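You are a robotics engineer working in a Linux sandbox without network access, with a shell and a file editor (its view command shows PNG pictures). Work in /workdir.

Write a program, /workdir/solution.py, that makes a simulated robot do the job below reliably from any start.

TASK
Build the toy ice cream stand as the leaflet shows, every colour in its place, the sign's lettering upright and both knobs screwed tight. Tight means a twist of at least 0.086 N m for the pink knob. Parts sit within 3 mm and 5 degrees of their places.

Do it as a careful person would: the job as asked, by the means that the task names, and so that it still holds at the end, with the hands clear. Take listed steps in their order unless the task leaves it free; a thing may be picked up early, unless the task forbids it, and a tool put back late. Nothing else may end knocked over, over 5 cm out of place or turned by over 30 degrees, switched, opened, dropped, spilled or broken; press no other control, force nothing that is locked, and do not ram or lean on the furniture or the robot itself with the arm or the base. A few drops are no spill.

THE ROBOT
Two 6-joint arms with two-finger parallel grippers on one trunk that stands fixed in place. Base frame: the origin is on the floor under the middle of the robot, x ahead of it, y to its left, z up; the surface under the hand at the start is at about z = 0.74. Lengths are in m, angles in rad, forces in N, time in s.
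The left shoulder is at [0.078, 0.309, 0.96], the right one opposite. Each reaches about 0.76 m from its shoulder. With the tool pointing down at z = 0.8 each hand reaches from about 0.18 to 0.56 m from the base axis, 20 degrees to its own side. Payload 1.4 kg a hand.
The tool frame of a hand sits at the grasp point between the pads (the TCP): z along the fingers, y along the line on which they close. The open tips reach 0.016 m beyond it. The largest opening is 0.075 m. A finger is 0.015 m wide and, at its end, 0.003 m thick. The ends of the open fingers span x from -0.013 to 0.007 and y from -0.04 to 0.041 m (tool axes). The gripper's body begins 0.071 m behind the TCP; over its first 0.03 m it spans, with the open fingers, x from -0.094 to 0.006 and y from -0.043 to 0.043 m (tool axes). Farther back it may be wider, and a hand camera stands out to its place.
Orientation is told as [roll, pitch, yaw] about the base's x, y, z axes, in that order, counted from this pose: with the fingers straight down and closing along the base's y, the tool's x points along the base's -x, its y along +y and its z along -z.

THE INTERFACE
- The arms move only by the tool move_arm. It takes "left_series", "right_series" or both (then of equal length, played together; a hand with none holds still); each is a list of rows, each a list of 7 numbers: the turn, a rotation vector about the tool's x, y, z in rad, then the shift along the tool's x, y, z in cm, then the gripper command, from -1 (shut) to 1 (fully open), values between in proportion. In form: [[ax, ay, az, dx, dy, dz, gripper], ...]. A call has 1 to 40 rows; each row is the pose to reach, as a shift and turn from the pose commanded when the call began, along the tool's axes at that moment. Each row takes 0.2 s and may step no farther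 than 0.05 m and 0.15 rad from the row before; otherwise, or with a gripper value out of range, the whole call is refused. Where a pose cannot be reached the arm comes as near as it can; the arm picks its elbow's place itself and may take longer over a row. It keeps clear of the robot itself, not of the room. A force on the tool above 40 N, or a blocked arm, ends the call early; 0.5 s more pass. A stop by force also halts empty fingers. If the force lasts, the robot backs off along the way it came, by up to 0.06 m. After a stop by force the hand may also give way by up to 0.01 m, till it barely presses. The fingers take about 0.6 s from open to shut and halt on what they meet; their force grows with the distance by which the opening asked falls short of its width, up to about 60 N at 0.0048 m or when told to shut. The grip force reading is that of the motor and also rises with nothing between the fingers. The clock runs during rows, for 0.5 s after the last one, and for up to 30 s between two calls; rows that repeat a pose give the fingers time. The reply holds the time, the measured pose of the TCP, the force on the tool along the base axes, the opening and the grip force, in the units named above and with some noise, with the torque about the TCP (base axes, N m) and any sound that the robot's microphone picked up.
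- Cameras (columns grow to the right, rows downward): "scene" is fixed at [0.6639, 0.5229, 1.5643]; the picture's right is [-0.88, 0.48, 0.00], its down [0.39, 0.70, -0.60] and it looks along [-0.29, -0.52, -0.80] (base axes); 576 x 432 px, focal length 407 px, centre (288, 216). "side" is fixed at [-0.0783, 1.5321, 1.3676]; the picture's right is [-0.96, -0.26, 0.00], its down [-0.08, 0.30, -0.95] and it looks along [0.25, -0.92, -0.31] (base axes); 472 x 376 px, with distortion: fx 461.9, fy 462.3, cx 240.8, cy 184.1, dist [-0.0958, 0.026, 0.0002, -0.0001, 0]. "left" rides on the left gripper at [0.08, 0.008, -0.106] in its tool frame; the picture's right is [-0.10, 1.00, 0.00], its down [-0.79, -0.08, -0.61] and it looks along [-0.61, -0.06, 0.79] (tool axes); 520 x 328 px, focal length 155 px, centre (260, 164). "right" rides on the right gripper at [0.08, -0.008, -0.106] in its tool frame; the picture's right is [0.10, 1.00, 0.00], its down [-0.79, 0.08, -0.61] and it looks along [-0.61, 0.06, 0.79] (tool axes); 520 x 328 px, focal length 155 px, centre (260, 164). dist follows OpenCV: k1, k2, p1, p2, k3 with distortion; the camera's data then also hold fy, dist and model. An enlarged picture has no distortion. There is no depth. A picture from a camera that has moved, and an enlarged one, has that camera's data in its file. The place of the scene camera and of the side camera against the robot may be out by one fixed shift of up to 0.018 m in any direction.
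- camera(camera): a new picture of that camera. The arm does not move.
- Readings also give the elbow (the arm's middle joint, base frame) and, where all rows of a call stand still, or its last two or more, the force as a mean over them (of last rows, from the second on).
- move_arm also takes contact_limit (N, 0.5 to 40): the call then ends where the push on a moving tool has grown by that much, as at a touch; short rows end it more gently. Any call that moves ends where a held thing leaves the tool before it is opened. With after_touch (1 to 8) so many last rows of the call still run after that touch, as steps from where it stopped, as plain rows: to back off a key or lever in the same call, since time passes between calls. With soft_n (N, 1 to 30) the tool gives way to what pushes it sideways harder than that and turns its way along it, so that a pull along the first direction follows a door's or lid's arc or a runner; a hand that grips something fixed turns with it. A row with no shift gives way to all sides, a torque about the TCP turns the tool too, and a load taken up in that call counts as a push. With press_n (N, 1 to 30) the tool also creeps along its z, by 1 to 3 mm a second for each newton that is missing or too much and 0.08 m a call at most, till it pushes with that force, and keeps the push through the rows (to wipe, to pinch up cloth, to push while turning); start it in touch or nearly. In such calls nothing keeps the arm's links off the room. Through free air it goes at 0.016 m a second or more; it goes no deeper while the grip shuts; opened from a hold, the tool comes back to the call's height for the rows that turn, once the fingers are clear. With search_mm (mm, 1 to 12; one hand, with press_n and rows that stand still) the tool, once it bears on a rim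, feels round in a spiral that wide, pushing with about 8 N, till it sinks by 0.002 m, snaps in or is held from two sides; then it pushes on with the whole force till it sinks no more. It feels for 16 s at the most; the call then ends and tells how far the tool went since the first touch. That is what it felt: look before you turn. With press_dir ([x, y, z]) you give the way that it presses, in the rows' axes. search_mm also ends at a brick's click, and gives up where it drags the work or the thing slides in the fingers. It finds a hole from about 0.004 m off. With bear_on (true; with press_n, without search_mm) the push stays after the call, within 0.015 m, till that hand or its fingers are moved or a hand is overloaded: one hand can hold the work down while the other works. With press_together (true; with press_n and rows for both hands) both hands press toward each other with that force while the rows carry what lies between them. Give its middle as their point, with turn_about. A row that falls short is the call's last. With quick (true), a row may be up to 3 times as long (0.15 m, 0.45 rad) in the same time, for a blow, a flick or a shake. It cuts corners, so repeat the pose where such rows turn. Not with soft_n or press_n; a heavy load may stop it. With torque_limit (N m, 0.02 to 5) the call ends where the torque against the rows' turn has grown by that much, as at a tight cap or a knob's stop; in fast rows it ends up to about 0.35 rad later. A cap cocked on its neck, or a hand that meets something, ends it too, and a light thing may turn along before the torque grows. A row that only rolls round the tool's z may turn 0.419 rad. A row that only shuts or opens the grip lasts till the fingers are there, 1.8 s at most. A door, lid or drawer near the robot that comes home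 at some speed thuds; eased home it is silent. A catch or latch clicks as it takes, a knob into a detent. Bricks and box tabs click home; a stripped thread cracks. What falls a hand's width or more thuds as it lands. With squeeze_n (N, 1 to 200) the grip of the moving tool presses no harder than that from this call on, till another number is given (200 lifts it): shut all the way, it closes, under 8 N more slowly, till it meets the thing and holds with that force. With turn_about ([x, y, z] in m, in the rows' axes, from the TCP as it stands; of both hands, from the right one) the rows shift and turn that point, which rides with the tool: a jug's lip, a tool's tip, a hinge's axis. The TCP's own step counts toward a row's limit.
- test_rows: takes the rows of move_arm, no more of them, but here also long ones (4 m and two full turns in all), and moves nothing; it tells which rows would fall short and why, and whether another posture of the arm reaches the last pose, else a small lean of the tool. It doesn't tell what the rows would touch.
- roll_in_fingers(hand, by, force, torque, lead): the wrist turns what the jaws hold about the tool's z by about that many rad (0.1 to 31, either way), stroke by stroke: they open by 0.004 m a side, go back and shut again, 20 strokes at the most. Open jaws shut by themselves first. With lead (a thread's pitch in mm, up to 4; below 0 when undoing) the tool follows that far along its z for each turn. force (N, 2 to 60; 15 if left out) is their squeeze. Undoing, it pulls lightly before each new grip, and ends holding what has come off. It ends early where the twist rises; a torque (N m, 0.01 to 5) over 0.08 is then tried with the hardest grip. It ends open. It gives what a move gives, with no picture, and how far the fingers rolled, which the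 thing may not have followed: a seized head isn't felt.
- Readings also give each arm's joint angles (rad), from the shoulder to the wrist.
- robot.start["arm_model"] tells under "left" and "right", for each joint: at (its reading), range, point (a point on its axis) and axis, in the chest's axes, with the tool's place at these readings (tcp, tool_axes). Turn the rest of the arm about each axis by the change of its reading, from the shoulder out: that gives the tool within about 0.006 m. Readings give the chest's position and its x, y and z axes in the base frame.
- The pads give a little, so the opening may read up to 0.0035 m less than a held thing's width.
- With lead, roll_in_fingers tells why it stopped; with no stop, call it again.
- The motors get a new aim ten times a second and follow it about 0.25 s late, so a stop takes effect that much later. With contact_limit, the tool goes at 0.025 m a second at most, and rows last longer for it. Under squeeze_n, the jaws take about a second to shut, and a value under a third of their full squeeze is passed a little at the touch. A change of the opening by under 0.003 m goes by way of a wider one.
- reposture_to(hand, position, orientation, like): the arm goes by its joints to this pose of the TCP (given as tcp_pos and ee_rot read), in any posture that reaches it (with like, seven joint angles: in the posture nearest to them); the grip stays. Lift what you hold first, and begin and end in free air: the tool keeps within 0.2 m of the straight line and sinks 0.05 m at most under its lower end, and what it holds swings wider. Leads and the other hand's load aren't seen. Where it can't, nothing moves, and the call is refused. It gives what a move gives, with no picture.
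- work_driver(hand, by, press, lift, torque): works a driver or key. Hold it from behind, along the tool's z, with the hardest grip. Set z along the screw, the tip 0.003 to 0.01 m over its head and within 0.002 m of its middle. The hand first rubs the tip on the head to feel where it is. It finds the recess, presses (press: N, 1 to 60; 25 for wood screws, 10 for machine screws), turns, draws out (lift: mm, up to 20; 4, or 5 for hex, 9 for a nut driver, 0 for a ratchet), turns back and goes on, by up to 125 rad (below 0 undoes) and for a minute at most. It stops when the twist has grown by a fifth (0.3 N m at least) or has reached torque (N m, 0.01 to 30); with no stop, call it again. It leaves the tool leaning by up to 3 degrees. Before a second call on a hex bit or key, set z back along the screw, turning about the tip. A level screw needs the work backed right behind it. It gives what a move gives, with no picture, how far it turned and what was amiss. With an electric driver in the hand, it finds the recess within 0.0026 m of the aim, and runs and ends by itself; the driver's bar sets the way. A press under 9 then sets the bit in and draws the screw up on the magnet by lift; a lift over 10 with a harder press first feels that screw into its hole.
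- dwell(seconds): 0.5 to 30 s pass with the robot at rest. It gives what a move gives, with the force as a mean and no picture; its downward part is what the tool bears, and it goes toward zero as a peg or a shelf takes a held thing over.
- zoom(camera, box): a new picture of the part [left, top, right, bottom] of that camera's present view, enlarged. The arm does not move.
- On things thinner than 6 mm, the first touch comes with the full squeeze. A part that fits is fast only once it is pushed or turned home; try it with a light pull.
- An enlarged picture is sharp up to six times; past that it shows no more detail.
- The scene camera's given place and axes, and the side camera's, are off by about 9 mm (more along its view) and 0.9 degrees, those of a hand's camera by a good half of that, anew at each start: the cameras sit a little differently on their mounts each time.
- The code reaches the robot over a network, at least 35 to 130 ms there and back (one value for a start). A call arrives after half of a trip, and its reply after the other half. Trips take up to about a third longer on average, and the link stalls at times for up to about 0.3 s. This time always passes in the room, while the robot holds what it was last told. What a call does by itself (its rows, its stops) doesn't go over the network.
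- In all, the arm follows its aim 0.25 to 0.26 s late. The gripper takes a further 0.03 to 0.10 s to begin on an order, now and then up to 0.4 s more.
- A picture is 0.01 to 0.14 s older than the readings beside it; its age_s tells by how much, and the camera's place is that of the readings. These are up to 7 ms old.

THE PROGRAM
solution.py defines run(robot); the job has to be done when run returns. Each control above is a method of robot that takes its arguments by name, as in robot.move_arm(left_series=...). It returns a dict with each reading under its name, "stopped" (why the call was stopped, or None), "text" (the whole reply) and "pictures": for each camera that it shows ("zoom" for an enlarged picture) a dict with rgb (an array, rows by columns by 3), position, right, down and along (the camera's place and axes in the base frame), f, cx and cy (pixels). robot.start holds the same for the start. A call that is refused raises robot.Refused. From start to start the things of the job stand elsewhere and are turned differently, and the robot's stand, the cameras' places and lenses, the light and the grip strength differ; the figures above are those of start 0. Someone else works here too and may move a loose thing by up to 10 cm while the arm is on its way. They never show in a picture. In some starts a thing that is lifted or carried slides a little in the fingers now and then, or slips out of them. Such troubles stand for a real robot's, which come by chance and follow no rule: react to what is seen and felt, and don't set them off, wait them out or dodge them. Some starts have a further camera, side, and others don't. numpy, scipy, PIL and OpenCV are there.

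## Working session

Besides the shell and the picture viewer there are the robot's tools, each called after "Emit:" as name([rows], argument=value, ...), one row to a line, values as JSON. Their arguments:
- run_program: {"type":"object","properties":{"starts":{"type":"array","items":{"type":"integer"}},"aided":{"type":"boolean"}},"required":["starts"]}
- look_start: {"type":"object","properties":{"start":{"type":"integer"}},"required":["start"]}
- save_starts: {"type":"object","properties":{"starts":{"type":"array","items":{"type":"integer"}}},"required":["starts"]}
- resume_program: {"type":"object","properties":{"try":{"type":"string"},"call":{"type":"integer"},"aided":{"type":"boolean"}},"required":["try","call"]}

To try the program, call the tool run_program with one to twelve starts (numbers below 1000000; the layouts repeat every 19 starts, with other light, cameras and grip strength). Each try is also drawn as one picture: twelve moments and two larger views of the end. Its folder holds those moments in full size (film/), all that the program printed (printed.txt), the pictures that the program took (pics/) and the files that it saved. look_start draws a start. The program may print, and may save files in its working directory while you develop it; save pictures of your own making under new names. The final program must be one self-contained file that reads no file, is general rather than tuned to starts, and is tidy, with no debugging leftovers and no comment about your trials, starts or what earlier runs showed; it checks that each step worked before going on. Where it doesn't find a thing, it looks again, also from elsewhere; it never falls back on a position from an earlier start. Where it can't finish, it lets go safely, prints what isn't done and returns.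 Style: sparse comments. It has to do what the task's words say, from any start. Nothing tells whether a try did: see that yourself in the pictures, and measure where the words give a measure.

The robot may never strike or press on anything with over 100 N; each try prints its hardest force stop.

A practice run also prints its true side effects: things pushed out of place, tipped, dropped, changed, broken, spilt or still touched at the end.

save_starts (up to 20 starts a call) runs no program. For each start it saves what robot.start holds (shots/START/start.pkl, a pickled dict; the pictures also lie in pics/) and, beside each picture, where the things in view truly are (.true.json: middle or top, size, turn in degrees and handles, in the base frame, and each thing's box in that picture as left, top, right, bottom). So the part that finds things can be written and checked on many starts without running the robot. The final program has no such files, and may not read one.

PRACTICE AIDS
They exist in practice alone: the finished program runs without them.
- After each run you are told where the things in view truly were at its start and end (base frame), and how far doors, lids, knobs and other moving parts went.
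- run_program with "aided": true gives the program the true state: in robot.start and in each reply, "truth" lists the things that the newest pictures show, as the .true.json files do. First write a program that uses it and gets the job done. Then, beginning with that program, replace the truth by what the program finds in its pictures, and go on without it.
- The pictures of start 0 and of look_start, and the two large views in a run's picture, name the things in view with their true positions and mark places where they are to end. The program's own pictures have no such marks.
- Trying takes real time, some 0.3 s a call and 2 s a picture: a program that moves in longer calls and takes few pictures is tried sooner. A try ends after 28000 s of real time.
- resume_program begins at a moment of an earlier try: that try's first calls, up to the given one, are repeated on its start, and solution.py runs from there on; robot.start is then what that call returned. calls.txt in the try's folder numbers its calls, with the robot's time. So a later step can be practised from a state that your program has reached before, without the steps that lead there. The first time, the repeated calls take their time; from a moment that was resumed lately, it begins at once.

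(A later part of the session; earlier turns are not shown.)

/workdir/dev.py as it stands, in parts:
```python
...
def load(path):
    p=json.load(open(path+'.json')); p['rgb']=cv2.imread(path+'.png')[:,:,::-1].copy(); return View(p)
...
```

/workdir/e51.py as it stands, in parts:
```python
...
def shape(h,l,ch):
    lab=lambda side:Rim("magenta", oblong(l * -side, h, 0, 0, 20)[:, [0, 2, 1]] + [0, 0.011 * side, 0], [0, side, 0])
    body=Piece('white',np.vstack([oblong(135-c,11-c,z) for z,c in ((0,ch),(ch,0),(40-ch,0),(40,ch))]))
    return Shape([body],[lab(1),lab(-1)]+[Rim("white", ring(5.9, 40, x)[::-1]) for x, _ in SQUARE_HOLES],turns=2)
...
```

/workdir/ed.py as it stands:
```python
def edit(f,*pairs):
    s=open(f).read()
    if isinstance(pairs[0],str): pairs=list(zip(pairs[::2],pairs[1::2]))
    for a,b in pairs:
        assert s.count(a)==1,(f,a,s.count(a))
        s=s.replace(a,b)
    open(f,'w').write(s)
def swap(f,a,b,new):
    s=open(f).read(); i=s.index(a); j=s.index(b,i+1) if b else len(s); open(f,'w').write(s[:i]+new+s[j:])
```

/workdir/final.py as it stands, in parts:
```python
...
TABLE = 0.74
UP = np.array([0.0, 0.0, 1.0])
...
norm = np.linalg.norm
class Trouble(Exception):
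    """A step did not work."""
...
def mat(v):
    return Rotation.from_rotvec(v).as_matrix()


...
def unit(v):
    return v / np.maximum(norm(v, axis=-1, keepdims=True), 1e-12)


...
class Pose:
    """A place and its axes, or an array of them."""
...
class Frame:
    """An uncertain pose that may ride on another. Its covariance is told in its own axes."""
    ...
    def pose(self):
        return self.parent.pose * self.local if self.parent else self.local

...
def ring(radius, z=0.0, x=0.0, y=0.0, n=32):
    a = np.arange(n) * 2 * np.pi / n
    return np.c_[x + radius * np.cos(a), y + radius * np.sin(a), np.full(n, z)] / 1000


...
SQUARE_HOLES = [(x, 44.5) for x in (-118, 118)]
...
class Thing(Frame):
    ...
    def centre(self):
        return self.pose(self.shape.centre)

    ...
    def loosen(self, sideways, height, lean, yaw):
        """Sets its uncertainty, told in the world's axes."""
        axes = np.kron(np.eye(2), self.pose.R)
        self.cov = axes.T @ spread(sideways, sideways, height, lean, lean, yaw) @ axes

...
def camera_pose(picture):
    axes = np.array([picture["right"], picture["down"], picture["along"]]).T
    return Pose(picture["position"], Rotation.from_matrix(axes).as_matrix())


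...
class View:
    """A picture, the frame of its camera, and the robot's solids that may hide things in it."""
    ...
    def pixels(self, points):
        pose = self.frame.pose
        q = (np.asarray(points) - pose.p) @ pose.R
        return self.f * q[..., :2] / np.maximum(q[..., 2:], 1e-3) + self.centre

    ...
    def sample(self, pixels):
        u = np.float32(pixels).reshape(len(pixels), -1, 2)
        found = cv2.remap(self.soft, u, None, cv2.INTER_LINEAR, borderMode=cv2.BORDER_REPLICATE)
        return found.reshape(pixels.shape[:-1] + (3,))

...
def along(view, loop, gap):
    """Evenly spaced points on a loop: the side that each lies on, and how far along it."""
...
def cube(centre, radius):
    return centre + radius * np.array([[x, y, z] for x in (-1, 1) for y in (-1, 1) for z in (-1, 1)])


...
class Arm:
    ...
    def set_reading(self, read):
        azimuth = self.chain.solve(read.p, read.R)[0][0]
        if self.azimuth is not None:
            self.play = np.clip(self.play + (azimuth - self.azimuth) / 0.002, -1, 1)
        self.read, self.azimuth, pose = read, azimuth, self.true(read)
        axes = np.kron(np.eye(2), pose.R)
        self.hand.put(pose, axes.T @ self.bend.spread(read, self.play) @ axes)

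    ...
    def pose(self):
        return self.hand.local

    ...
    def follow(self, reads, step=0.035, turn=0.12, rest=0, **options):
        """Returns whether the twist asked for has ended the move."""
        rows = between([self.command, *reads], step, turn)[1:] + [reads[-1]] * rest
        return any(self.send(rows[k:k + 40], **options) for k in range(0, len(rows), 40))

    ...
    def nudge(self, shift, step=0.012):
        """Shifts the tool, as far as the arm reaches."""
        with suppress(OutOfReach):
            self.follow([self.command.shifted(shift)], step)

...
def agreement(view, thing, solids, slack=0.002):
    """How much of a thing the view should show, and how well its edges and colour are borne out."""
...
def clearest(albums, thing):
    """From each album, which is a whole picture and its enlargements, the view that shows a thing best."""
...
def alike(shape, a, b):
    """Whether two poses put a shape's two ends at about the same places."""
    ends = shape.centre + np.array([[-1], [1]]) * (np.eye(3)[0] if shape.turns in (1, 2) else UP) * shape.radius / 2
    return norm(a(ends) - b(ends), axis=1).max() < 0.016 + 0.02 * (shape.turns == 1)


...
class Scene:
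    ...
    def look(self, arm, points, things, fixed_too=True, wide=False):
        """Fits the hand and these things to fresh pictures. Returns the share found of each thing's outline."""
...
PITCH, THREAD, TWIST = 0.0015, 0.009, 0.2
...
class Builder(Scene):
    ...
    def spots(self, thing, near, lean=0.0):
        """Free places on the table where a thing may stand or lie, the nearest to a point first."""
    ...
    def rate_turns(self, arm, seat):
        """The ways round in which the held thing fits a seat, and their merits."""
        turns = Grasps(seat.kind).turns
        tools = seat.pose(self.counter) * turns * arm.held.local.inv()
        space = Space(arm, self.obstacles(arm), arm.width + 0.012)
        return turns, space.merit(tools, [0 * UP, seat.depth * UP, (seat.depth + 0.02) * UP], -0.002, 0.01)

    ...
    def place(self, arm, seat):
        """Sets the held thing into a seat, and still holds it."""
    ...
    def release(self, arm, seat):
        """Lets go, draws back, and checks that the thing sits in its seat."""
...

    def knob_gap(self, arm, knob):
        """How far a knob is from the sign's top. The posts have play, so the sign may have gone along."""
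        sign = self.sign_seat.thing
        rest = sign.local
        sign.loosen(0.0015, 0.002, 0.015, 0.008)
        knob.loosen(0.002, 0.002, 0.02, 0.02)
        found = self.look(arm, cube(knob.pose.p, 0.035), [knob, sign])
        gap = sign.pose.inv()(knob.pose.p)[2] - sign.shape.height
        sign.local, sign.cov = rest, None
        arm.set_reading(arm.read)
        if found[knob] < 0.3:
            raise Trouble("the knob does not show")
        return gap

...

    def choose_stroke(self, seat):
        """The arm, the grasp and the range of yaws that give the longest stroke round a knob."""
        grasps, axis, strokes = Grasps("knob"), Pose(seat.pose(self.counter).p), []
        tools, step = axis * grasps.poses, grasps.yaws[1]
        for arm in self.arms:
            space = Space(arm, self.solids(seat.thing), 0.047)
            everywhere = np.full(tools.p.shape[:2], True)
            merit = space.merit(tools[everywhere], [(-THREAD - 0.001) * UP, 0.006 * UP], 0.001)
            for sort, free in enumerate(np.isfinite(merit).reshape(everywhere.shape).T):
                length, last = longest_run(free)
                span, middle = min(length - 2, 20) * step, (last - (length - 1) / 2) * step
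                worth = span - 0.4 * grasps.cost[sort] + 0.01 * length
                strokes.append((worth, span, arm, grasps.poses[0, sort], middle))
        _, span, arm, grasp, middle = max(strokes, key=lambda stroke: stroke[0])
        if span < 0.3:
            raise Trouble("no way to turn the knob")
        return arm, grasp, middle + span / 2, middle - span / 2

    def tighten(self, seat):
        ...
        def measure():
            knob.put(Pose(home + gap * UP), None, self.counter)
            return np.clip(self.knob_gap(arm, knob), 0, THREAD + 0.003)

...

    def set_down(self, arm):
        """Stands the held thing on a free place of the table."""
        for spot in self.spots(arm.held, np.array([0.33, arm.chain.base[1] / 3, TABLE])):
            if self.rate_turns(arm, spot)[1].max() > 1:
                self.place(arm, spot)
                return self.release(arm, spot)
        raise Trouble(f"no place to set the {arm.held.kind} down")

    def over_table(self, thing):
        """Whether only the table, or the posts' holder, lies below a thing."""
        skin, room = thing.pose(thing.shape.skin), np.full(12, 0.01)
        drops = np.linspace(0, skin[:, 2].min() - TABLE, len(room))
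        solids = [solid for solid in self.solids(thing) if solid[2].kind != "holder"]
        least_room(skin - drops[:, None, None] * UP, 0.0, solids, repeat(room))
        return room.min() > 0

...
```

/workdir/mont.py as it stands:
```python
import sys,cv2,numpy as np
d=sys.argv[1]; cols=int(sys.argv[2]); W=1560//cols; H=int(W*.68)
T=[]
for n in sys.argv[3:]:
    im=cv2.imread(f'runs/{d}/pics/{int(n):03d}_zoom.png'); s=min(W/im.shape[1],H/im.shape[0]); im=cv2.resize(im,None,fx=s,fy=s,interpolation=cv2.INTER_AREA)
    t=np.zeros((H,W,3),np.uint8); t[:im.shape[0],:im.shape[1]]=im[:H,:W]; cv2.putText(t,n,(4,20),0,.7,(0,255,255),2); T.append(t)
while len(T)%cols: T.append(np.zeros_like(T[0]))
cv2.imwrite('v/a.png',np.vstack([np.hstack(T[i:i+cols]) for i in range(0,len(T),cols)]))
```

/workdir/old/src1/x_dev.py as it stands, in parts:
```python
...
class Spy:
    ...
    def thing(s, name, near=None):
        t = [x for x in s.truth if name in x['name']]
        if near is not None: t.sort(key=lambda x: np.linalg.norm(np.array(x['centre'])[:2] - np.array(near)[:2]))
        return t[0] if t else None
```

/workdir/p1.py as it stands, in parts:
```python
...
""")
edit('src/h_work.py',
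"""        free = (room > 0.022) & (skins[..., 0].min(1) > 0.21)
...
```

View /workdir/v/a.png

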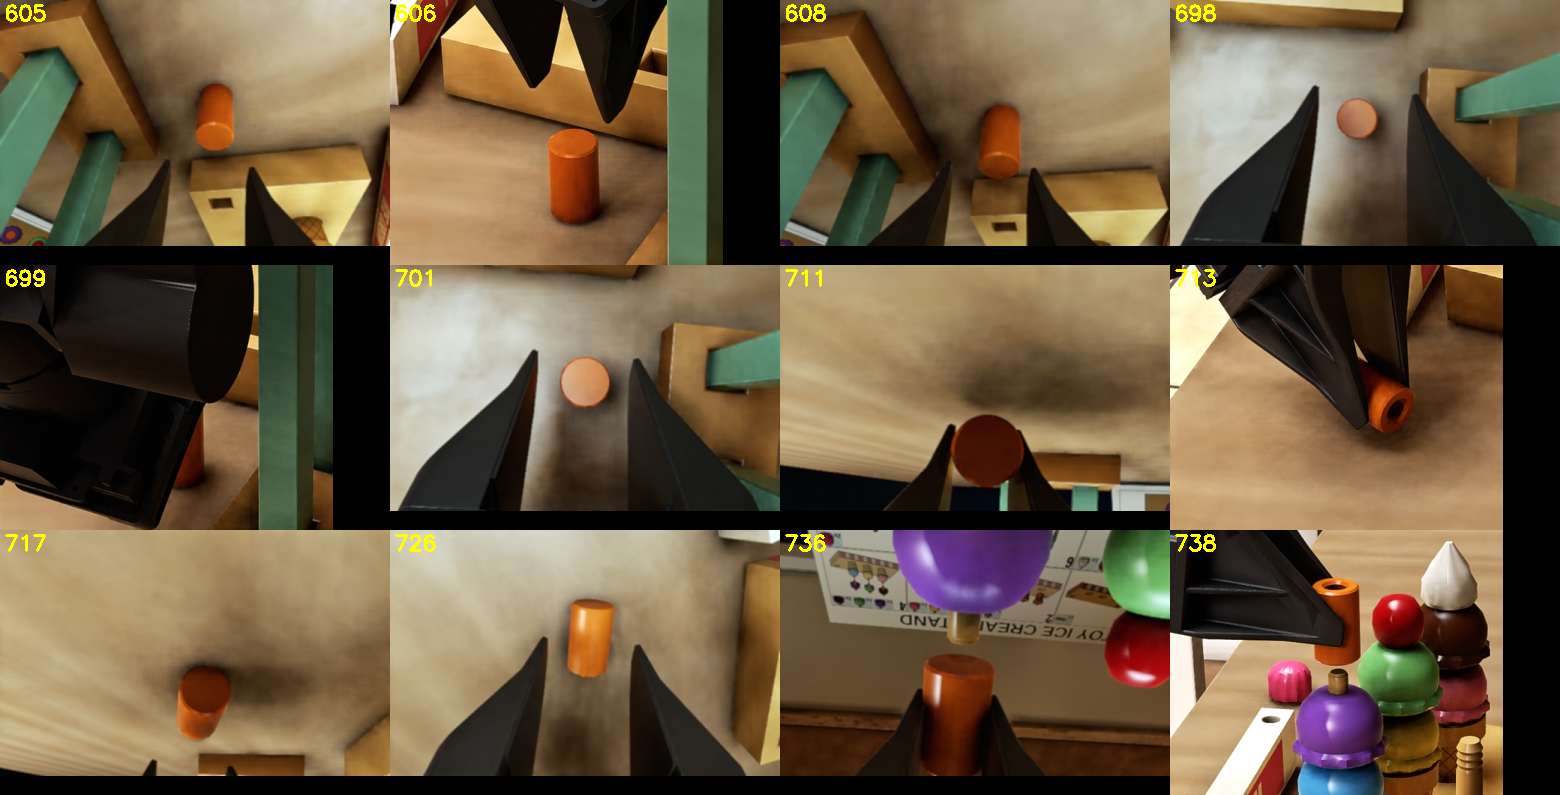

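```bash
cd /workdir; cat src/e_find.py; cat runs/035_start2041/printed.txt | uniq -c; python3 - <<'E'
import json,glob,numpy as np
L=sorted(glob.glob('runs/035_start2041/pics/*_zoom.json'),key=lambda f:int(f.split('/')[-1].split('_')[0]))
last=None
for f in L:
    n=int(f.split('/')[-1].split('_')[0]); j=json.load(open(f)); p=tuple(np.round(j['position'],2))
    if 520<n<760 and p!=last: print(n,*p,int(j['f']),end=' | ')
    last=p
E
```

```text
# ---------------------------------------------------------------- finding things

AREA = np.array([[0.14, -0.58], [0.80, 0.58]])


def agreement(view, thing, solids, slack=0.002):
    """How much of a thing the view should show, and how well its edges and colour are borne out."""
    outline = Outline(view, thing, solids, gap=4.0)
    if len(outline.points) < 8 or outline.share < 0.2:
        return 0.0, 0.0
    scale = np.median(outline.scale)
    blur = 1.0 + (outline.rough + 0.0003) * outline.scale
    shift, edges = outline.slide(*outline.trace(2 * blur + slack * outline.scale), slack * scale, blur)
    depth = np.clip(np.array([0.002, 0.004, 0.007]) * scale, 1.5, None)[:, None]
    within = (outline.pixels + shift)[:, None] - outline.normals[:, None] * depth
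    colour = likeness(to_hsv(view.sample(within)), outline.limits[:, None]).mean()
    return outline.share * min(1.0, len(outline.points) / 50), edges * (0.25 + 0.75 * colour)


def belief(views, thing, solids):
    """The weight of the evidence on a thing, and how well it bears the thing out."""
    weight, score = np.array([(0, 0)] + [agreement(view, thing, solids) for view in views]).T
    return weight.sum(), weight @ score / max(weight.sum(), 1e-6)


def clearest(albums, thing):
    """From each album, which is a whole picture and its enlargements, the view that shows a thing best."""
    points = thing.pose(thing.shape.skin)

    def merit(view):
        return view.inside(view.pixels(points)).mean() ** 3 * view.f

    return [view for view in (max(album, key=merit) for album in albums) if merit(view)]


def stances(kind, fallen=False):
    """The ways in which a thing may rest on the table."""
    shape = SHAPES[kind]
    if kind == "leaflet":
        return [Pose([0, 0, TABLE + 0.006], rz(yaw) @ mat([0, 0.527, 0])) for yaw in np.arange(-4, 5) * 0.08]
    if not fallen:
        step = 0.8 if kind == "post" else 0.1
        yaws = np.arange(0, 2 * np.pi / shape.turns, step) if shape.turns else [0.0]
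        return [Pose([0, 0, TABLE + 0.005 * (kind == "post")], rz(yaw)) for yaw in yaws]
    if shape.turns:
        turns = [rz(yaw) @ mat([np.pi / 2, 0, 0]) for yaw in np.arange(0, 2 * np.pi, 0.1)]
    else:
        turns = [rz(yaw) @ mat([0, lean, 0]) for yaw in np.arange(12) * np.pi / 6 for lean in (1.3, 1.6, 2.0, 2.5)]
        turns.append(mat([0, np.pi, 0]))
    return [Pose([0, 0, TABLE - (shape.vertices @ R[2]).min()], R) for R in turns]


def borders(view, free, thing, shifts):
    """How well the colours on both sides of a thing's outline fit it, for each shift of the thing."""
    outline = Outline(view, thing, gap=2.0, whole=True)
    k = np.linspace(0, len(outline.points) - 1, 56 if thing.shape.rims else 28).astype(int)
    u = view.pixels(outline.points[k] + shifts[:, None])
    step = outline.normals[k] * np.clip(0.005 * outline.scale[k], 1.8, None)[:, None]
    inner, outer = to_hsv(view.sample(u - step)), to_hsv(view.sample(u + step))
    as_bright = np.clip(outer[..., 2] / (inner[..., 2] + 0.01) * 4 - 2.6, 0, 1)
    same = likeness(outer, outline.limits[k]) * as_deep(outer, inner) * as_bright
    shown = view.lookup(free, u)
    return (likeness(inner, outline.limits[k]) * (1 - same) * shown).sum(1) / (0.7 * shown.sum(1) + 0.3 * len(k))


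def unexplained(view, solids):
    """The mask of the pixels that show none of these solids."""
    mask = np.ones(view.size[::-1], np.uint8)
    for piece, pose, _ in solids:
        corners = pose(piece.vertices)
        if piece.colour not in ("paper", None) and (view.scale(corners) < view.f / 0.02).all():
            cv2.fillConvexPoly(mask, cv2.convexHull(np.int32(view.pixels(corners).round())), 0)
    return mask > 0


def sightings(views, kind, poses, solids):
    """The places at which the colours of the views suggest a thing of this kind, the likeliest first."""
    shape = SHAPES[kind]
    main = shape.pieces[0]
    axis = np.diag(main.half)[main.half.argmax()] * 0.7
    marks = main.centre + np.outer([0, 1, -1] if main.half.max() > 0.05 else [0], axis)
    grid = np.stack(np.meshgrid(*[np.arange(*span, 0.006) for span in AREA.T], [0.0]), -1)
    if kind in ("leaflet", "counter"):
        grid = grid[30:-30:2, 50::2] + [0.15, 0, 0] if kind == "leaflet" else grid[30:-30:2, 10:-10:2]
    grid = grid.reshape(-1, 3)
    patches = np.round(grid[:, :2] / (0.15 + shape.radius)) @ [1, 100]
    total, seen = np.zeros((2, len(poses), len(grid)))
    poses = [pose.shifted(-pose.R @ main.centre * [1, 1, 0]) for pose in poses]
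    for view in views:
        like = cv2.blur(np.float32(likeness(to_hsv(view.soft), COLOURS[main.colour])), (3, 3))
        like, free = cv2.dilate(like, np.ones((5, 5))) > 0.5, unexplained(view, solids + view.screens())
        for k, pose in enumerate(poses):
            u = view.pixels(grid[:, None] + pose(marks))
            shown = view.lookup(free, u)
            seen[k] += shown.any(1)
            likely = shown.any(1) & (view.lookup(like, u) >= shown).all(1)
            for patch in np.unique(patches[likely]):
                cells = np.flatnonzero(likely & (patches == patch))
                middle = grid[cells].mean(0)
                total[k, cells] += borders(view, free, Thing(kind, pose.shifted(middle)), grid[cells] - middle)
    score, chosen = total / (seen + 1), []
    for k, cell in zip(*np.unravel_index(np.argsort(-score, None)[:3000], score.shape)):
        thing = Thing(kind, poses[k].shifted(grid[cell]))
        if score[k, cell] > 0.02 and not any(alike(shape, thing.pose, other) for other in chosen):
            chosen.append(thing.pose)
            if not overlaps(thing, solids):
                yield thing


def alike(shape, a, b):
    """Whether two poses put a shape's two ends at about the same places."""
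    ends = shape.centre + np.array([[-1], [1]]) * (np.eye(3)[0] if shape.turns in (1, 2) else UP) * shape.radius / 2
    return norm(a(ends) - b(ends), axis=1).max() < 0.016 + 0.02 * (shape.turns == 1)


def overlaps(thing, solids):
    points = thing.pose(np.vstack([thing.shape.skin, thing.shape.centre]))
    return any(piece.distance(pose.inv()(points)).min() < -0.006 or norm(owner.centre - thing.centre) < 0.025
               for piece, pose, owner in solids if (thing.kind, owner.kind) != ("post", "holder"))


def refit(views, thing, solids):
    """Fits a thing that rests on the table to the views, and returns how well they bear it out."""
    thing.unsettle(0.01 if thing.shape.radius > 0.12 else 0.004, 0.06)
    fit(views, [thing], lambda: solids, rounds=4)
    weight, score = belief(views, thing, solids)
    return score * weight / (weight + 0.3) * (not overlaps(thing, solids))


def find(albums, kind, solids, fallen=False, doubted=()):
    """The likeliest thing of a kind that the pictures show, and its score."""
    best = (0.0, None)
    for thing in islice(sightings([album[0] for album in albums], kind, stances(kind, fallen), solids), 8 + 6 * fallen):
        score = refit(clearest(albums, thing), thing, solids)
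        score *= 0.7 ** sum(other.kind == kind and alike(thing.shape, thing.pose, other.pose) for other in doubted)
        best = max(best, (score, thing), key=lambda found: found[0])
        if best[0] > 0.45:
            break
    return best
      8 Trouble: the knob was not found
      1 Not done: knob.
522 0.33 0.13 0.83 384 | 523 0.79 0.43 1.57 2601 | 524 -0.01 -0.81 1.17 2551 | 526 0.32 0.13 0.81 386 | 532 0.48 0.12 1.04 327 | 534 0.79 0.43 1.57 1801 | 536 0.48 0.12 1.02 339 | 537 0.79 0.43 1.57 1836 | 545 0.48 0.12 1.01 329 | 546 0.79 0.43 1.57 1892 | 549 0.22 0.19 0.86 384 | 550 0.79 0.43 1.57 2601 | 551 -0.01 -0.81 1.17 2511 | 553 0.22 0.19 0.83 384 | 558 0.36 0.13 1.06 497 | 560 0.79 0.43 1.57 2601 | 561 -0.01 -0.81 1.17 2562 | 564 0.37 0.13 1.05 570 | 566 0.37 0.13 1.03 437 | 567 0.79 0.43 1.57 2601 | 568 -0.01 -0.81 1.17 2556 | 571 0.37 0.13 1.07 497 | 572 0.79 0.43 1.57 2601 | 573 -0.01 -0.81 1.17 2556 | 575 0.37 0.14 1.06 381 | 577 0.79 0.43 1.57 2401 | 578 -0.01 -0.81 1.17 2550 | 580 0.37 0.13 1.03 444 | 581 0.79 0.43 1.57 2601 | 582 -0.01 -0.81 1.17 2556 | 605 0.49 0.2 1.04 465 | 606 0.79 0.43 1.57 2601 | 607 -0.01 -0.81 1.17 2556 | 629 0.49 0.2 1.03 469 | 630 0.79 0.43 1.57 2601 | 631 -0.01 -0.81 1.17 2564 | 641 0.36 0.12 1.03 441 | 642 0.79 0.43 1.57 2601 | 643 -0.01 -0.81 1.17 2556 | 657 0.49 0.2 1.03 464 | 658 0.79 0.43 1.57 2601 | 659 -0.01 -0.81 1.17 2556 | 673 0.4 0.17 1.03 441 | 674 0.79 0.43 1.57 2601 | 675 -0.01 -0.81 1.17 2556 | 681 0.37 0.14 1.06 437 | 682 0.79 0.43 1.57 2601 | 683 -0.01 -0.81 1.17 2556 | 685 0.5 0.19 0.87 369 | 686 0.79 0.43 1.57 2601 | 688 0.5 0.19 0.84 369 | 694 0.26 0.23 0.84 507 | 695 0.26 0.22 0.84 496 | 696 0.79 0.43 1.57 2601 | 697 -0.01 -0.81 1.17 2575 | 699 0.26 0.22 0.83 563 | 700 -0.01 -0.81 1.17 2567 | 704 0.26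 0.22 0.86 534 | 705 0.79 0.43 1.57 2601 | 706 -0.01 -0.81 1.17 2567 | 709 0.32 0.07 0.87 327 | 710 0.79 0.43 1.57 2601 | 711 -0.01 -0.81 1.17 2543 | 713 0.32 0.07 0.84 329 | 718 0.37 -0.21 1.07 444 | 720 0.79 0.43 1.57 2601 | 721 -0.01 -0.81 1.17 2577 | 723 0.38 -0.21 1.05 517 | 724 0.79 0.43 1.57 2601 | 725 -0.01 -0.81 1.17 2618 | 727 0.38 -0.2 1.03 399 | 728 0.79 0.43 1.57 2601 | 729 -0.01 -0.81 1.17 2615 | 732 0.38 -0.2 1.07 462 | 733 0.79 0.43 1.57 2601 | 734 -0.01 -0.81 1.17 2577 | 736 0.37 -0.21 1.05 342 | 738 0.79 0.43 1.57 2601 | 739 -0.01 -0.81 1.17 2577 | 742 0.37 -0.21 1.03 408 | 743 0.79 0.43 1.57 2601 | 744 -0.01 -0.81 1.17 2581 | 
```

```bash
cd /workdir; python3 - <<'E'
import json,glob,numpy as np
L=sorted(glob.glob('runs/035_start2041/pics/*_zoom.json'),key=lambda f:int(f.split('/')[-1].split('_')[0]))
last=None
for f in L:
    n=int(f.split('/')[-1].split('_')[0]); j=json.load(open(f)); p=tuple(np.round(j['position'],2))
    if 800<n<990 and p!=last: print(n,*p,int(j['f']),end=' | ')
    last=p
E
```

```text
814 0.4 -0.07 1.02 393 | 815 0.79 0.43 1.57 2601 | 816 -0.01 -0.81 1.17 2581 | 826 0.46 -0.28 1.02 426 | 827 0.79 0.43 1.57 2601 | 828 -0.01 -0.81 1.17 2581 | 834 0.37 -0.21 1.04 396 | 835 0.79 0.43 1.57 2601 | 836 -0.01 -0.81 1.17 2581 | 838 0.79 0.43 1.57 433 | 854 -0.01 -0.81 1.17 415 | 870 0.17 0.3 1.11 714 | 878 0.23 0.15 1.11 583 | 886 0.32 0.27 1.1 415 | 895 0.2 -0.37 1.12 650 | 903 0.22 -0.2 1.11 618 | 912 0.34 -0.31 1.11 384 | 920 0.79 0.43 1.57 433 | 936 -0.01 -0.81 1.17 415 | 952 0.18 0.28 1.12 746 | 960 0.21 0.1 1.11 626 | 971 0.34 0.3 1.11 429 | 981 0.17 -0.35 1.12 693 | 989 0.26 -0.15 1.11 449 | 
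```

```bash
cd /workdir; python3 mont.py 035_start2041 4 681 682 683 834 835 836 838 854 879 887 904 913
```

```text
(no output)
```

View /workdir/v/a.png

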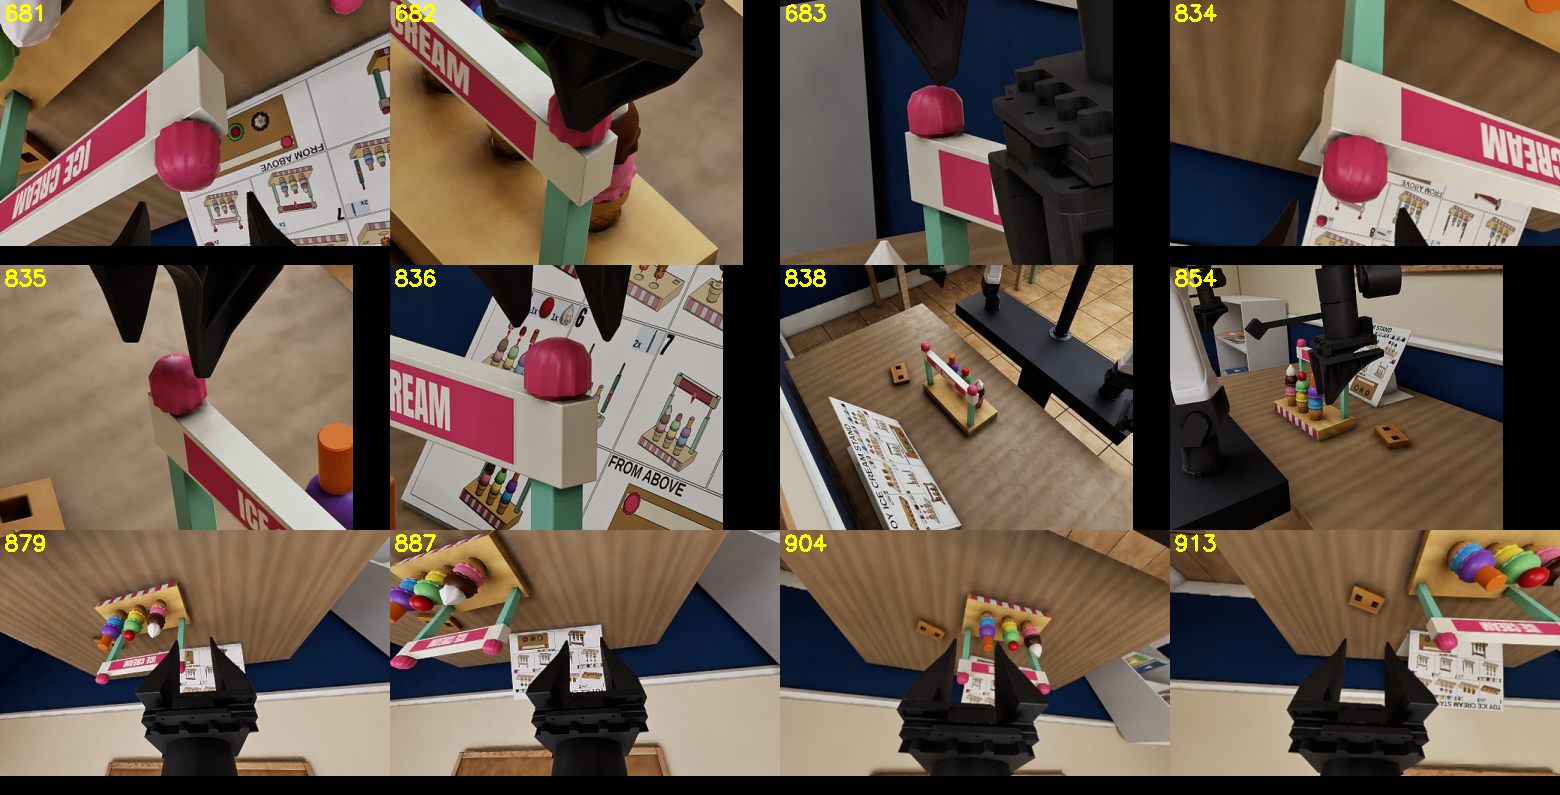

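```bash
cd /workdir; for d in runs/03[0-3]_*; do [ -f $d/dbg.txt ] && grep -q "tight" $d/printed.txt && echo "$d $(grep beliefs $d/dbg.txt | tail -1 | cut -d' ' -f4-)"; done | cut -c6-; grep -h "not get to" runs/0*/printed.txt | sort | uniq -c;  cat runs/03*/printed.txt | grep Trouble | cut -c1-50 | sed -E 's/row [0-9]+//' | sort | uniq -c | sort -rn
```

```text
030_start2015 sig:0.8/59 pos:0.7/80 blu:0.5/82 pur:0.8/71 gre:0.9/77 pin:0.6/83 yel:0.3/80 bro:1.0/75 che:1.8/79 tof:1.2/72 kno:0.9/71 kno:0.8/68 con:0.1/74 con:0.0/0 con:0.0/0 swi:1.9/85 pos:1.0/67
030_start2019 sig:1.4/27 pos:0.4/70 pos:1.0/62 blu:0.9/77 pur:1.4/70 gre:0.3/85 pin:0.0/0 yel:0.0/0 bro:0.0/0 che:1.5/78 tof:1.9/83 kno:0.8/66 kno:1.6/57 con:0.0/0 con:0.0/0 con:0.0/0 swi:1.0/66
030_start2024 sig:1.1/41 pos:0.5/63 pos:1.0/58 blu:0.8/77 pur:0.9/76 gre:0.8/77 pin:1.1/45 yel:0.8/78 bro:0.7/69 che:0.2/80 tof:1.2/87 kno:0.9/49 kno:1.0/38 con:0.3/85 con:0.3/79 con:0.2/75 swi:0.3/66
031_start2014 pos:0.9/82 pos:0.9/75 blu:0.2/66 pur:0.5/65 gre:0.3/61 pin:0.4/52 yel:0.0/0 bro:0.8/71 che:1.2/76 tof:1.4/81 kno:1.0/64 kno:1.2/65 con:0.0/0 con:0.0/0 con:0.2/67 swi:2.0/74 sig:1.3/39
031_start2017 sig:1.4/30 pos:1.0/72 pos:0.9/73 blu:0.0/0 pur:0.3/64 gre:0.1/52 pin:0.8/58 yel:0.0/0 bro:0.9/72 che:1.3/69 tof:1.5/63 kno:1.2/46 kno:1.0/47 con:0.0/0 con:0.0/0 con:0.0/0 swi:1.8/70
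031_start2022 sig:3.6/27 pos:1.9/57 pos:2.3/69 blu:0.7/74 pur:1.8/75 gre:2.0/70 pin:1.3/67 yel:0.6/79 bro:2.5/60 che:3.2/60 tof:3.0/71 kno:1.9/31 kno:1.6/46 con:0.1/57 con:0.0/0 con:0.0/0 swi:4.9/67
031_start2028 sig:1.4/28 pos:0.9/56 pos:1.0/66 blu:0.5/61 pur:1.2/70 gre:0.6/65 pin:0.6/42 yel:0.2/80 bro:0.6/77 che:1.0/75 tof:2.0/80 kno:1.8/62 kno:0.8/63 con:0.0/0 con:0.0/0 con:0.0/0 swi:1.0/71
031_start2032 sig:4.5/33 pos:2.4/67 pos:1.6/58 blu:0.5/80 pur:2.1/57 gre:1.8/69 pin:0.7/63 yel:0.6/50 bro:1.8/62 che:2.5/74 tof:3.3/57 kno:1.6/44 kno:4.3/58 con:0.0/0 con:0.0/0 con:0.0/0 swi:1.7/70
032_start2020 sig:1.1/37 pos:0.5/37 pos:0.6/84 blu:0.5/69 pur:0.9/58 gre:0.6/45 pin:0.6/38 yel:0.1/8 bro:0.9/72 che:1.3/75 tof:1.9/64 kno:1.2/44 kno:1.0/55 con:0.0/0 con:0.0/0 con:0.0/0 swi:2.0/67
032_start2023 sig:0.8/23 pos:0.6/59 pos:0.4/55 blu:0.1/64 pur:0.4/65 gre:0.3/60 pin:0.3/74 yel:0.1/70 bro:0.4/64 che:1.7/69 tof:1.7/63 kno:0.7/32 kno:0.9/43 con:0.0/0 con:0.0/0 con:0.0/0 swi:0.9/70
032_start2025 sig:0.9/32 pos:0.5/65 pos:0.8/59 blu:0.1/83 pur:0.8/80 gre:0.8/78 pin:0.8/66 yel:0.2/79 bro:1.3/78 che:1.0/72 tof:1.5/73 kno:1.0/60 kno:0.9/41 con:0.0/0 con:0.0/0 con:0.3/80 swi:2.0/79
032_start2029 sig:1.4/44 pos:0.9/80 pos:1.0/71 blu:0.8/86 pur:1.1/69 gre:0.5/62 pin:0.0/0 yel:0.0/0 bro:0.3/60 che:1.0/60 tof:2.0/82 kno:0.8/76 kno:1.9/58 con:0.0/0 con:0.2/70 con:0.0/0 swi:1.3/75
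032_start2068 sig:1.3/43 pos:0.8/67 blu:0.2/47 pur:0.8/70 gre:0.8/76 pin:0.7/63 yel:0.1/75 bro:1.2/82 che:1.5/72 tof:1.5/54 kno:1.5/59 kno:2.0/58 con:0.0/0 con:0.0/0 con:0.0/0 swi:1.9/79 pos:0.6/68
033_start2031 pos:0.7/77 pos:0.5/88 blu:0.5/79 pur:0.9/64 gre:0.8/52 pin:0.3/39 yel:0.0/0 bro:1.1/72 che:1.3/71 tof:1.6/74 kno:1.1/60 kno:1.0/66 con:0.0/0 con:0.2/66 swi:2.0/75 con:0.0/0 sig:0.7/67
033_start2033 pos:1.0/73 pos:0.9/75 blu:0.1/70 pur:0.1/74 gre:0.1/74 pin:0.9/55 yel:0.0/0 bro:1.3/73 che:0.9/65 tof:0.9/47 kno:1.3/56 kno:0.8/68 con:0.0/0 con:0.0/0 con:0.0/0 swi:2.0/73 sig:1.2/48
033_start2034 sig:1.1/62 pos:0.5/80 pos:1.0/79 blu:0.4/91 pur:0.9/84 gre:0.3/72 pin:0.0/0 yel:0.1/83 bro:0.2/71 che:0.6/76 tof:1.4/88 kno:0.8/67 kno:1.6/78 con:0.0/0 con:0.0/0 con:0.0/0 swi:0.7/72
033_start2035 sig:1.1/49 pos:0.2/84 pos:0.9/69 blu:0.4/84 pur:0.7/85 gre:0.4/79 pin:0.6/72 yel:0.1/87 bro:0.9/73 che:1.1/71 tof:2.0/73 kno:1.0/55 con:0.0/0 con:0.0/0 con:0.0/0 swi:2.0/73 kno:1.0/67
033_start2038 sig:0.6/79 pos:0.4/78 pos:0.0/0 blu:0.0/0 pur:0.5/71 gre:0.5/74 pin:0.5/70 yel:0.1/74 bro:0.6/69 che:1.0/75 tof:0.9/86 kno:0.9/56 kno:1.0/59 con:0.0/0 con:0.0/0 con:0.0/0 swi:1.0/80
033_start2040 sig:1.3/40 pos:0.8/58 pos:0.9/59 blu:0.5/64 pur:1.4/73 gre:0.8/68 pin:0.2/54 yel:0.1/57 bro:0.6/76 che:1.0/73 tof:1.9/84 kno:1.1/55 kno:1.0/51 con:0.0/0 con:0.0/0 con:0.0/0 swi:1.4/74
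033_start2046 pos:0.5/75 pos:0.5/82 blu:1.0/89 pur:1.1/86 gre:1.0/84 pin:1.1/56 yel:0.8/78 bro:0.4/67 che:0.1/75 tof:0.8/89 kno:0.9/56 kno:1.0/62 con:0.3/82 con:0.2/89 con:0.3/76 swi:0.0/0 sig:0.6/61
      2 Trouble: the fingers did not get to the sign
      1 Trouble: the fingers did not get to the swirl
      2 Trouble: the fingers did not get to the toffee
      1 Trying again: the fingers did not get to the cone
     12 Trouble: no free way for the right arm
      9 Trouble: no free way for the left arm
      8 Trouble: the swirl was not found
      8 Trouble: the post was not found
      8 Trouble: the knob was not found
      8 Trouble: the cherry does not go in
      8 Trouble: no way to bring the pink
      8 Trouble: no place to set the toffee down
      8 Trouble: no place to set the knob down
      5 Trouble: the cone is not where it was
      4 Trouble: stopped in  (right hand): the held t
      4 Trouble: no way to ease the sign out
      3 Trouble: no way to set the sign as it is held
      2 Trouble: the sign does not sit right
      2 Trouble: the fingers did not get to the toffee
      1 Trouble: the toffee does not go in
      1 Trouble: the swirl is not where it was
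      1 Trouble: the swirl does not go in
      1 Trouble: the right arm fell short
      1 Trouble: the post is not where it was
      1 Trouble: the post did not stay where it was set
      1 Trouble: the pink is not where it was
      1 Trouble: the knob is not where it was
      1 Trouble: the knob does not sit right
      1 Trouble: the knob does not go in
      1 Trouble: the fingers missed the swirl
      1 Trouble: the fingers did not get to the swirl
      1 Trouble: the cherry does not show in the fingers
      1 Trouble: stopped in  (right hand): the held 
      1 Trouble: laid down swirl
      1 Trouble: laid down purple
      1 Trouble: laid down pink
      1 Trouble: laid down cherry
```

```bash
cd /workdir; grep -l "not get to" runs/0*/printed.txt; for f in $(grep -l "not get to" runs/0*/dbg.txt); do echo $f; grep -v " firm" $f | grep -B7 "not get to" | cut -c1-220 | tail -18; done; python3 - <<'E'
import json,numpy as np
for n in (605,608):
    j=json.load(open(f'/workdir/runs/035_start2047/pics/{n}_zoom.json')); print(j)
E
python3 mont.py 035_start2047 3 606 634 635 690 692 684
```

```text
runs/021_start12/printed.txt
runs/028_start55/printed.txt
runs/030_start2015/printed.txt
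runs/030_start2030/printed.txt
runs/035_start2047/printed.txt
runs/021_start12/dbg.txt
[107 134]     truth-est cone [ 0.4198  0.7626 -0.3363] tilt 0 est 0.2  age 0
[107 134] STASH m03 call 107
[107 134] choose cone right 4.0 tilt 40 grip [ 0.  0. 50.] lean 0.00  [ 0.4 -0.2  0.8]
[107 134] travel left [array([0.375, 0.215, 0.932]), array([0.264, 0.424, 0.996]), array([0.19, 0.5 , 1.  ])]
[108 144] travel right [array([ 0.46 , -0.261,  0.94 ]), array([ 0.689, -0.165,  0.842])]
[112 149]   look cone:0.63[98, 88, 77] hand [-1.6 -4.7 -3.5 -1.2  0.6 -5.4]
[112 149]     truth-est cone [-0.8847 -0.9016 -0.1455] tilt 0 est 0.1  age 0
[113 152] TROUBLE the fingers did not get to the cone
runs/028_start55/dbg.txt
[797 962] beliefs pos:5.2/72 blu:0.5/76 pur:2.4/72 gre:2.6/71 pin:1.6/50 yel:0.5/74 bro:2.7/67 che:3.4/71 tof:4.0/75 kno:4.1/68 kno:4.7/55 con:0.0/0 con:0.0/0 con:0.0/0 swi:3.9/65 pos:2.8/66
[797 962] find sign  0.58 [ 0.2043 -0.0718  0.7397] lean 0.00
[797 962] hooks [('left', -17.02), ('right', -inf), ('left', -inf), ('right', -18.79)]
[797 962] ease out left -17.018566883083675 [ 0.2043 -0.0718  0.7397] 1.6410456621399088 [ 0.006  -0.0053  0.    ]
[798 994] travel left [array([0.211, 0.094, 0.8  ])]
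[802 997]   look sign:0.71[75, 111, 97] hand [-0.4 -0.7  2.4 -2.7 -2.9  8.3]
[804 999]   look sign:0.93[75] hand [ -1.5  -0.6   4.8  -2.7 -18.9   5.1]
[805 1001] TROUBLE the fingers did not get to the sign
--
[836 1005] beliefs pos:1.4/61 blu:0.3/68 pur:0.8/61 gre:0.9/59 pin:1.0/44 yel:0.3/68 bro:1.1/62 che:1.4/62 tof:1.7/66 kno:0.9/57 kno:1.6/45 con:0.0/0 con:0.0/0 con:0.0/0 swi:1.2/52 pos:0.8/67 sig:1.9/31
[836 1005] STASH m19 call 836
[836 1005] hooks [('left', -16.84), ('right', -inf), ('left', -inf), ('right', -18.5)]
[836 1005] ease out left -16.840337086070562 [ 0.2017 -0.0734  0.7392] 1.6423134540737705 [ 0.0049 -0.0063  0.    ]
[837 1018] travel left [array([0.209, 0.094, 0.799])]
[841 1021]   look sign:0.72[81, 111, 96] hand [-0.8 -1.   2.  -2.   0.7  5.9]
[843 1023]   look sign:0.96[74] hand [-0.4 -0.2  1.1 -2.1 -4.6  1.3]
[844 1025] TROUBLE the fingers did not get to the sign
runs/030_start2015/dbg.txt
[372 637]   look purple:0.96[116, 78, 34] counter:0.95[49, 116, 251] blue:0.93[39, 21, 36] green:0.97[107, 112, 34] yellow:0.91[0, 11, 22] cone:0.87[10, 16, 18] cone:0.61[0, 0, 6] hand [ 0.4135  0.0245 -0.2209  0.5776 -0
[372 637]   confirm [   0.1    0.1    0.     5.8    4.7 1572.5]
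[372 637] STASH m11 call 372
[372 637] choose swirl right 1.9 tilt 35 grip [ 0.  0. 17.] lean 0.00  [0.4 0.  0.9]
[372 637] travel left 0.018 [array([0.373, 0.033, 0.974]), array([0.317, 0.167, 1.009]), array([0.226, 0.339, 1.039]), array([0.11, 0.54, 1.  ])]
[373 650] travel right 0.018 [array([ 0.359, -0.325,  0.963]), array([ 0.509, -0.153,  0.903]), array([ 0.624, -0.07 ,  0.839]), array([ 0.583, -0.029,  0.811])]
[377 684]   look counter:0.97[34, 46, 182] swirl:0.98[44, 52, 32] hand [-1.1  0.7 -0.6  0.1 -0.3  1.9]
[378 687] TROUBLE the fingers did not get to the swirl
runs/030_start2030/dbg.txt
[501 784]   home [  1.5   2.3   0.1   6.  -15.1   5.2] [1.8 1.6 1.8]
[506 787]   look cherry:0.96[50, 67, 42] blue:0.93[53, 0, 0] purple:0.96[100, 88, 74] green:0.97[85, 84, 44] pink:0.93[0, 40, 17] yellow:0.96[25, 32, 18] brown:0.96[37, 76, 28] cone:0.81[17, 0, 0] cone:0.88[0, 15, 16] co
[506 787]   confirm [ 0.3  0.3 -0.1  0.2  0.4  3.3]
[506 787] STASH m14 call 506
[506 787] choose toffee right 4.7 tilt 20 grip [ 0.  0. 22.] lean 0.00  [ 0.4 -0.1  0.9]
[506 787] travel right 0.018 [array([ 0.409, -0.001,  0.959]), array([ 0.311, -0.223,  0.818])]
[510 803]   look toffee:0.95[52, 56, 59] hand [-0.1  0.2 -0.2  0.7  2.1  0.1]
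[511 805] TROUBLE the fingers did not get to the toffee
{'position': [0.3981, -0.3399, 0.8839], 'right': [-0.8888, 0.4579, -0.0212], 'down': [0.208, 0.4441, 0.8715], 'along': [0.4086, 0.7701, -0.4899], 'f': 347.5, 'cx': 281.3, 'cy': 260.6, 'age_s': 0.023}
{'position': [0.4015, -0.3404, 0.8583], 'right': [-0.8935, 0.4481, -0.0315], 'down': [0.1895, 0.4395, 0.878], 'along': [0.4073, 0.7784, -0.4776], 'f': 348.2, 'cx': 283.6, 'cy': 261.9, 'age_s': 0.027}
```

View /workdir/v/a.png

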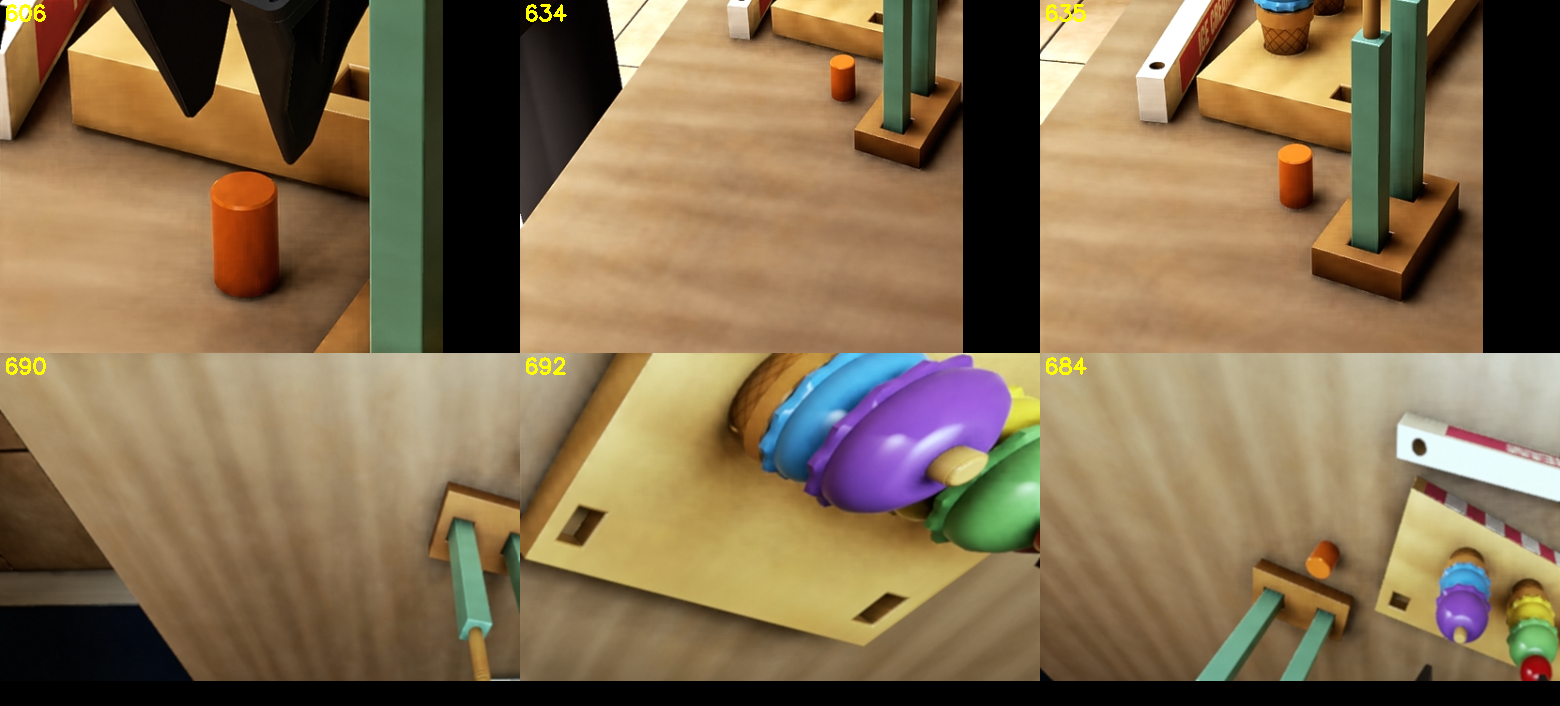

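```bash
cd /workdir; cat > p36.py <<'E'
from ed import *
H='src/h_work.py'
swap(H,'    def knob_gap(','    def choose_stroke(','''    def knob_offset(self, arm, knob):
        """Where a knob is, from the hole in the sign's top. The posts have play, so the sign may have gone along."""
        sign = self.sign_seat.thing
        rest = sign.local
        sign.loosen(0.0015, 0.002, 0.015, 0.008)
        knob.loosen(0.002, 0.002, 0.02, 0.02)
        found = self.look(arm, cube(knob.pose.p, 0.035), [knob, sign])
        holes = sign.pose(np.array([[x / 1000, 0, sign.shape.height] for x, _ in SQUARE_HOLES]))
        offset = min(knob.pose.p - holes, key=norm)
        sign.local, sign.cov = rest, None
        arm.set_reading(arm.read)
        say("  gap %.1f" % (1000 * offset[2]), offset[:2] * 1000, arm.force)  #dbg
        if found[knob] < 0.3:
            raise Trouble("the knob does not show")
        return offset

    def on_thread(self, arm):
        """Works the held knob onto its thread, and tells whether it has taken: then a light pull lifts the post."""
        start = arm.command
        for _ in range(3):
            offset = self.knob_offset(arm, arm.held)
            taken = offset[2] < THREAD + 0.0012
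            if taken or norm(offset[:2]) > 0.007:
                break
            arm.nudge(-np.r_[offset[:2], 0.005], step=0.003)
        else:
            low = arm.pose.p[2]
            for _ in range(7):
                if arm.pose.p[2] < low + 0.004:
                    arm.nudge(0.006 * UP, step=0.003)
            taken = self.knob_offset(arm, arm.held)[2] < THREAD + 0.003
        if taken and arm.command is not start:
            arm.follow([start], 0.004)
        return taken

''')
edit(H,'self.knob_gap(arm, knob)','self.knob_offset(arm, knob)[2]')
swap(H,'    def set_down(','    def over_table(','''    def set_down(self, arm):
        """Stands the held thing on a free place of the table, or else lays it there."""
        for lean, least in ((0.0, 1), (0.0, -np.inf), (np.pi / 2, -np.inf)):
            for spot in self.spots(arm.held, np.array([0.33, arm.chain.base[1] / 3, TABLE]), lean):
                if self.rate_turns(arm, spot)[1].max() > least:
                    self.place(arm, spot)
                    return self.release(arm, spot)
        raise Trouble(f"no place to set the {arm.held.kind} down")

''')
F='src/e_find.py'
edit(F,'def agreement(view, thing, solids, slack=0.002):','def agreement(view, thing, solids):',
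'''    scale = np.median(outline.scale)
    blur''','''    scale, slack = np.median(outline.scale), 0.002 + 0.03 * max(thing.pose.p[2] - TABLE - 0.05, 0)
    blur''',
'''        score *= 0.7 ** sum(other.kind == kind and alike(thing.shape, thing.pose, other.pose) for other in doubted)
''','''        if kind == "toffee" and fallen and end_for_end(clearest(albums, thing), thing):
            thing.local = thing.local * Pose(thing.shape.height * UP, mat([np.pi, 0, 0]))
        doubts = sum(other.kind == kind and alike(thing.shape, thing.pose, other.pose) for other in doubted)
        score *= 0.7 ** (doubts if fallen else max(doubts - 1, 0))
''',
'def find(albums','''def end_for_end(views, toffee):
    """Whether the toffee's dark hole, which alone tells its ends apart, is at the other end."""
    votes = 0
    for view, (z, side) in product(views, ((0, -1), (38, 1))):
        face = toffee.pose(np.vstack([ring(2, z), ring(8.5, z)]))
        if side * unit(view.frame.pose.p - face[0]) @ toffee.pose.R[:, 2] > 0.3:
            middle, border = np.median(view.sample(view.pixels(face))[:, 0].reshape(2, -1), 1)
            votes += side * (min(middle / (border + 1), 1) - 0.8)
    return votes < 0


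def find(albums''')
E
PYTHONPATH=. python3 p36.py; bash final.sh; cat rp.py; cat > e57.py <<'E'
import json,cv2,numpy as np
from final import *
def V(n):
    j=json.load(open(f'runs/035_start2047/pics/{n}_zoom.json')); j['rgb']=cv2.imread(f'runs/035_start2047/pics/{n}_zoom.png')[...,::-1].copy()
    return View(j,Frame(camera_pose(j)))
for n in (717,719,722,724,726,698,635):
    v=V(n); s,t=find([[v]],'toffee',[],True); print(n,'%.2f'%s,t and t.centre.round(3),t and t.pose.R[:,2].round(2))
E
python3 e57.py
```

```text
undefined set()
unused global _
unused attr set()
2110 lines
"""offline helpers: load a stash"""
import pickle, sys, numpy as np, types
import solution as S
from solution import *
class Fake:
    n=0;t=0;f=sys.stdout;Refused=ValueError
    def keep(*a): pass
S.robot_debug=Fake(); S.Tester=S.Builder
np.set_printoptions(precision=4,suppress=True,linewidth=200)
def load(path): return S.unstash(path)
def reading(r,side): return Pose(r[side+'_tcp_pos'],Rotation.from_euler('xyz',r[side+'_ee_rot']).as_matrix()@DOWNWARD)
717 0.68 [ 0.359 -0.246  0.749] [-0.85  0.53  0.02]
719 0.52 [ 0.366 -0.262  0.759] [ 0.55 -0.73  0.41]
722 0.50 [ 0.36  -0.25   0.751] [ 0.83 -0.56 -0.02]
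724 0.39 [ 0.37  -0.263  0.757] [-0.77  0.61 -0.17]
726 0.51 [ 0.358 -0.25   0.757] [-0.71  0.6  -0.37]
698 0.17 [ 0.548 -0.281  0.756] [0.1  0.94 0.34]
635 0.41 [ 0.472 -0.256  0.761] [ 0.15 -0.63  0.76]
```

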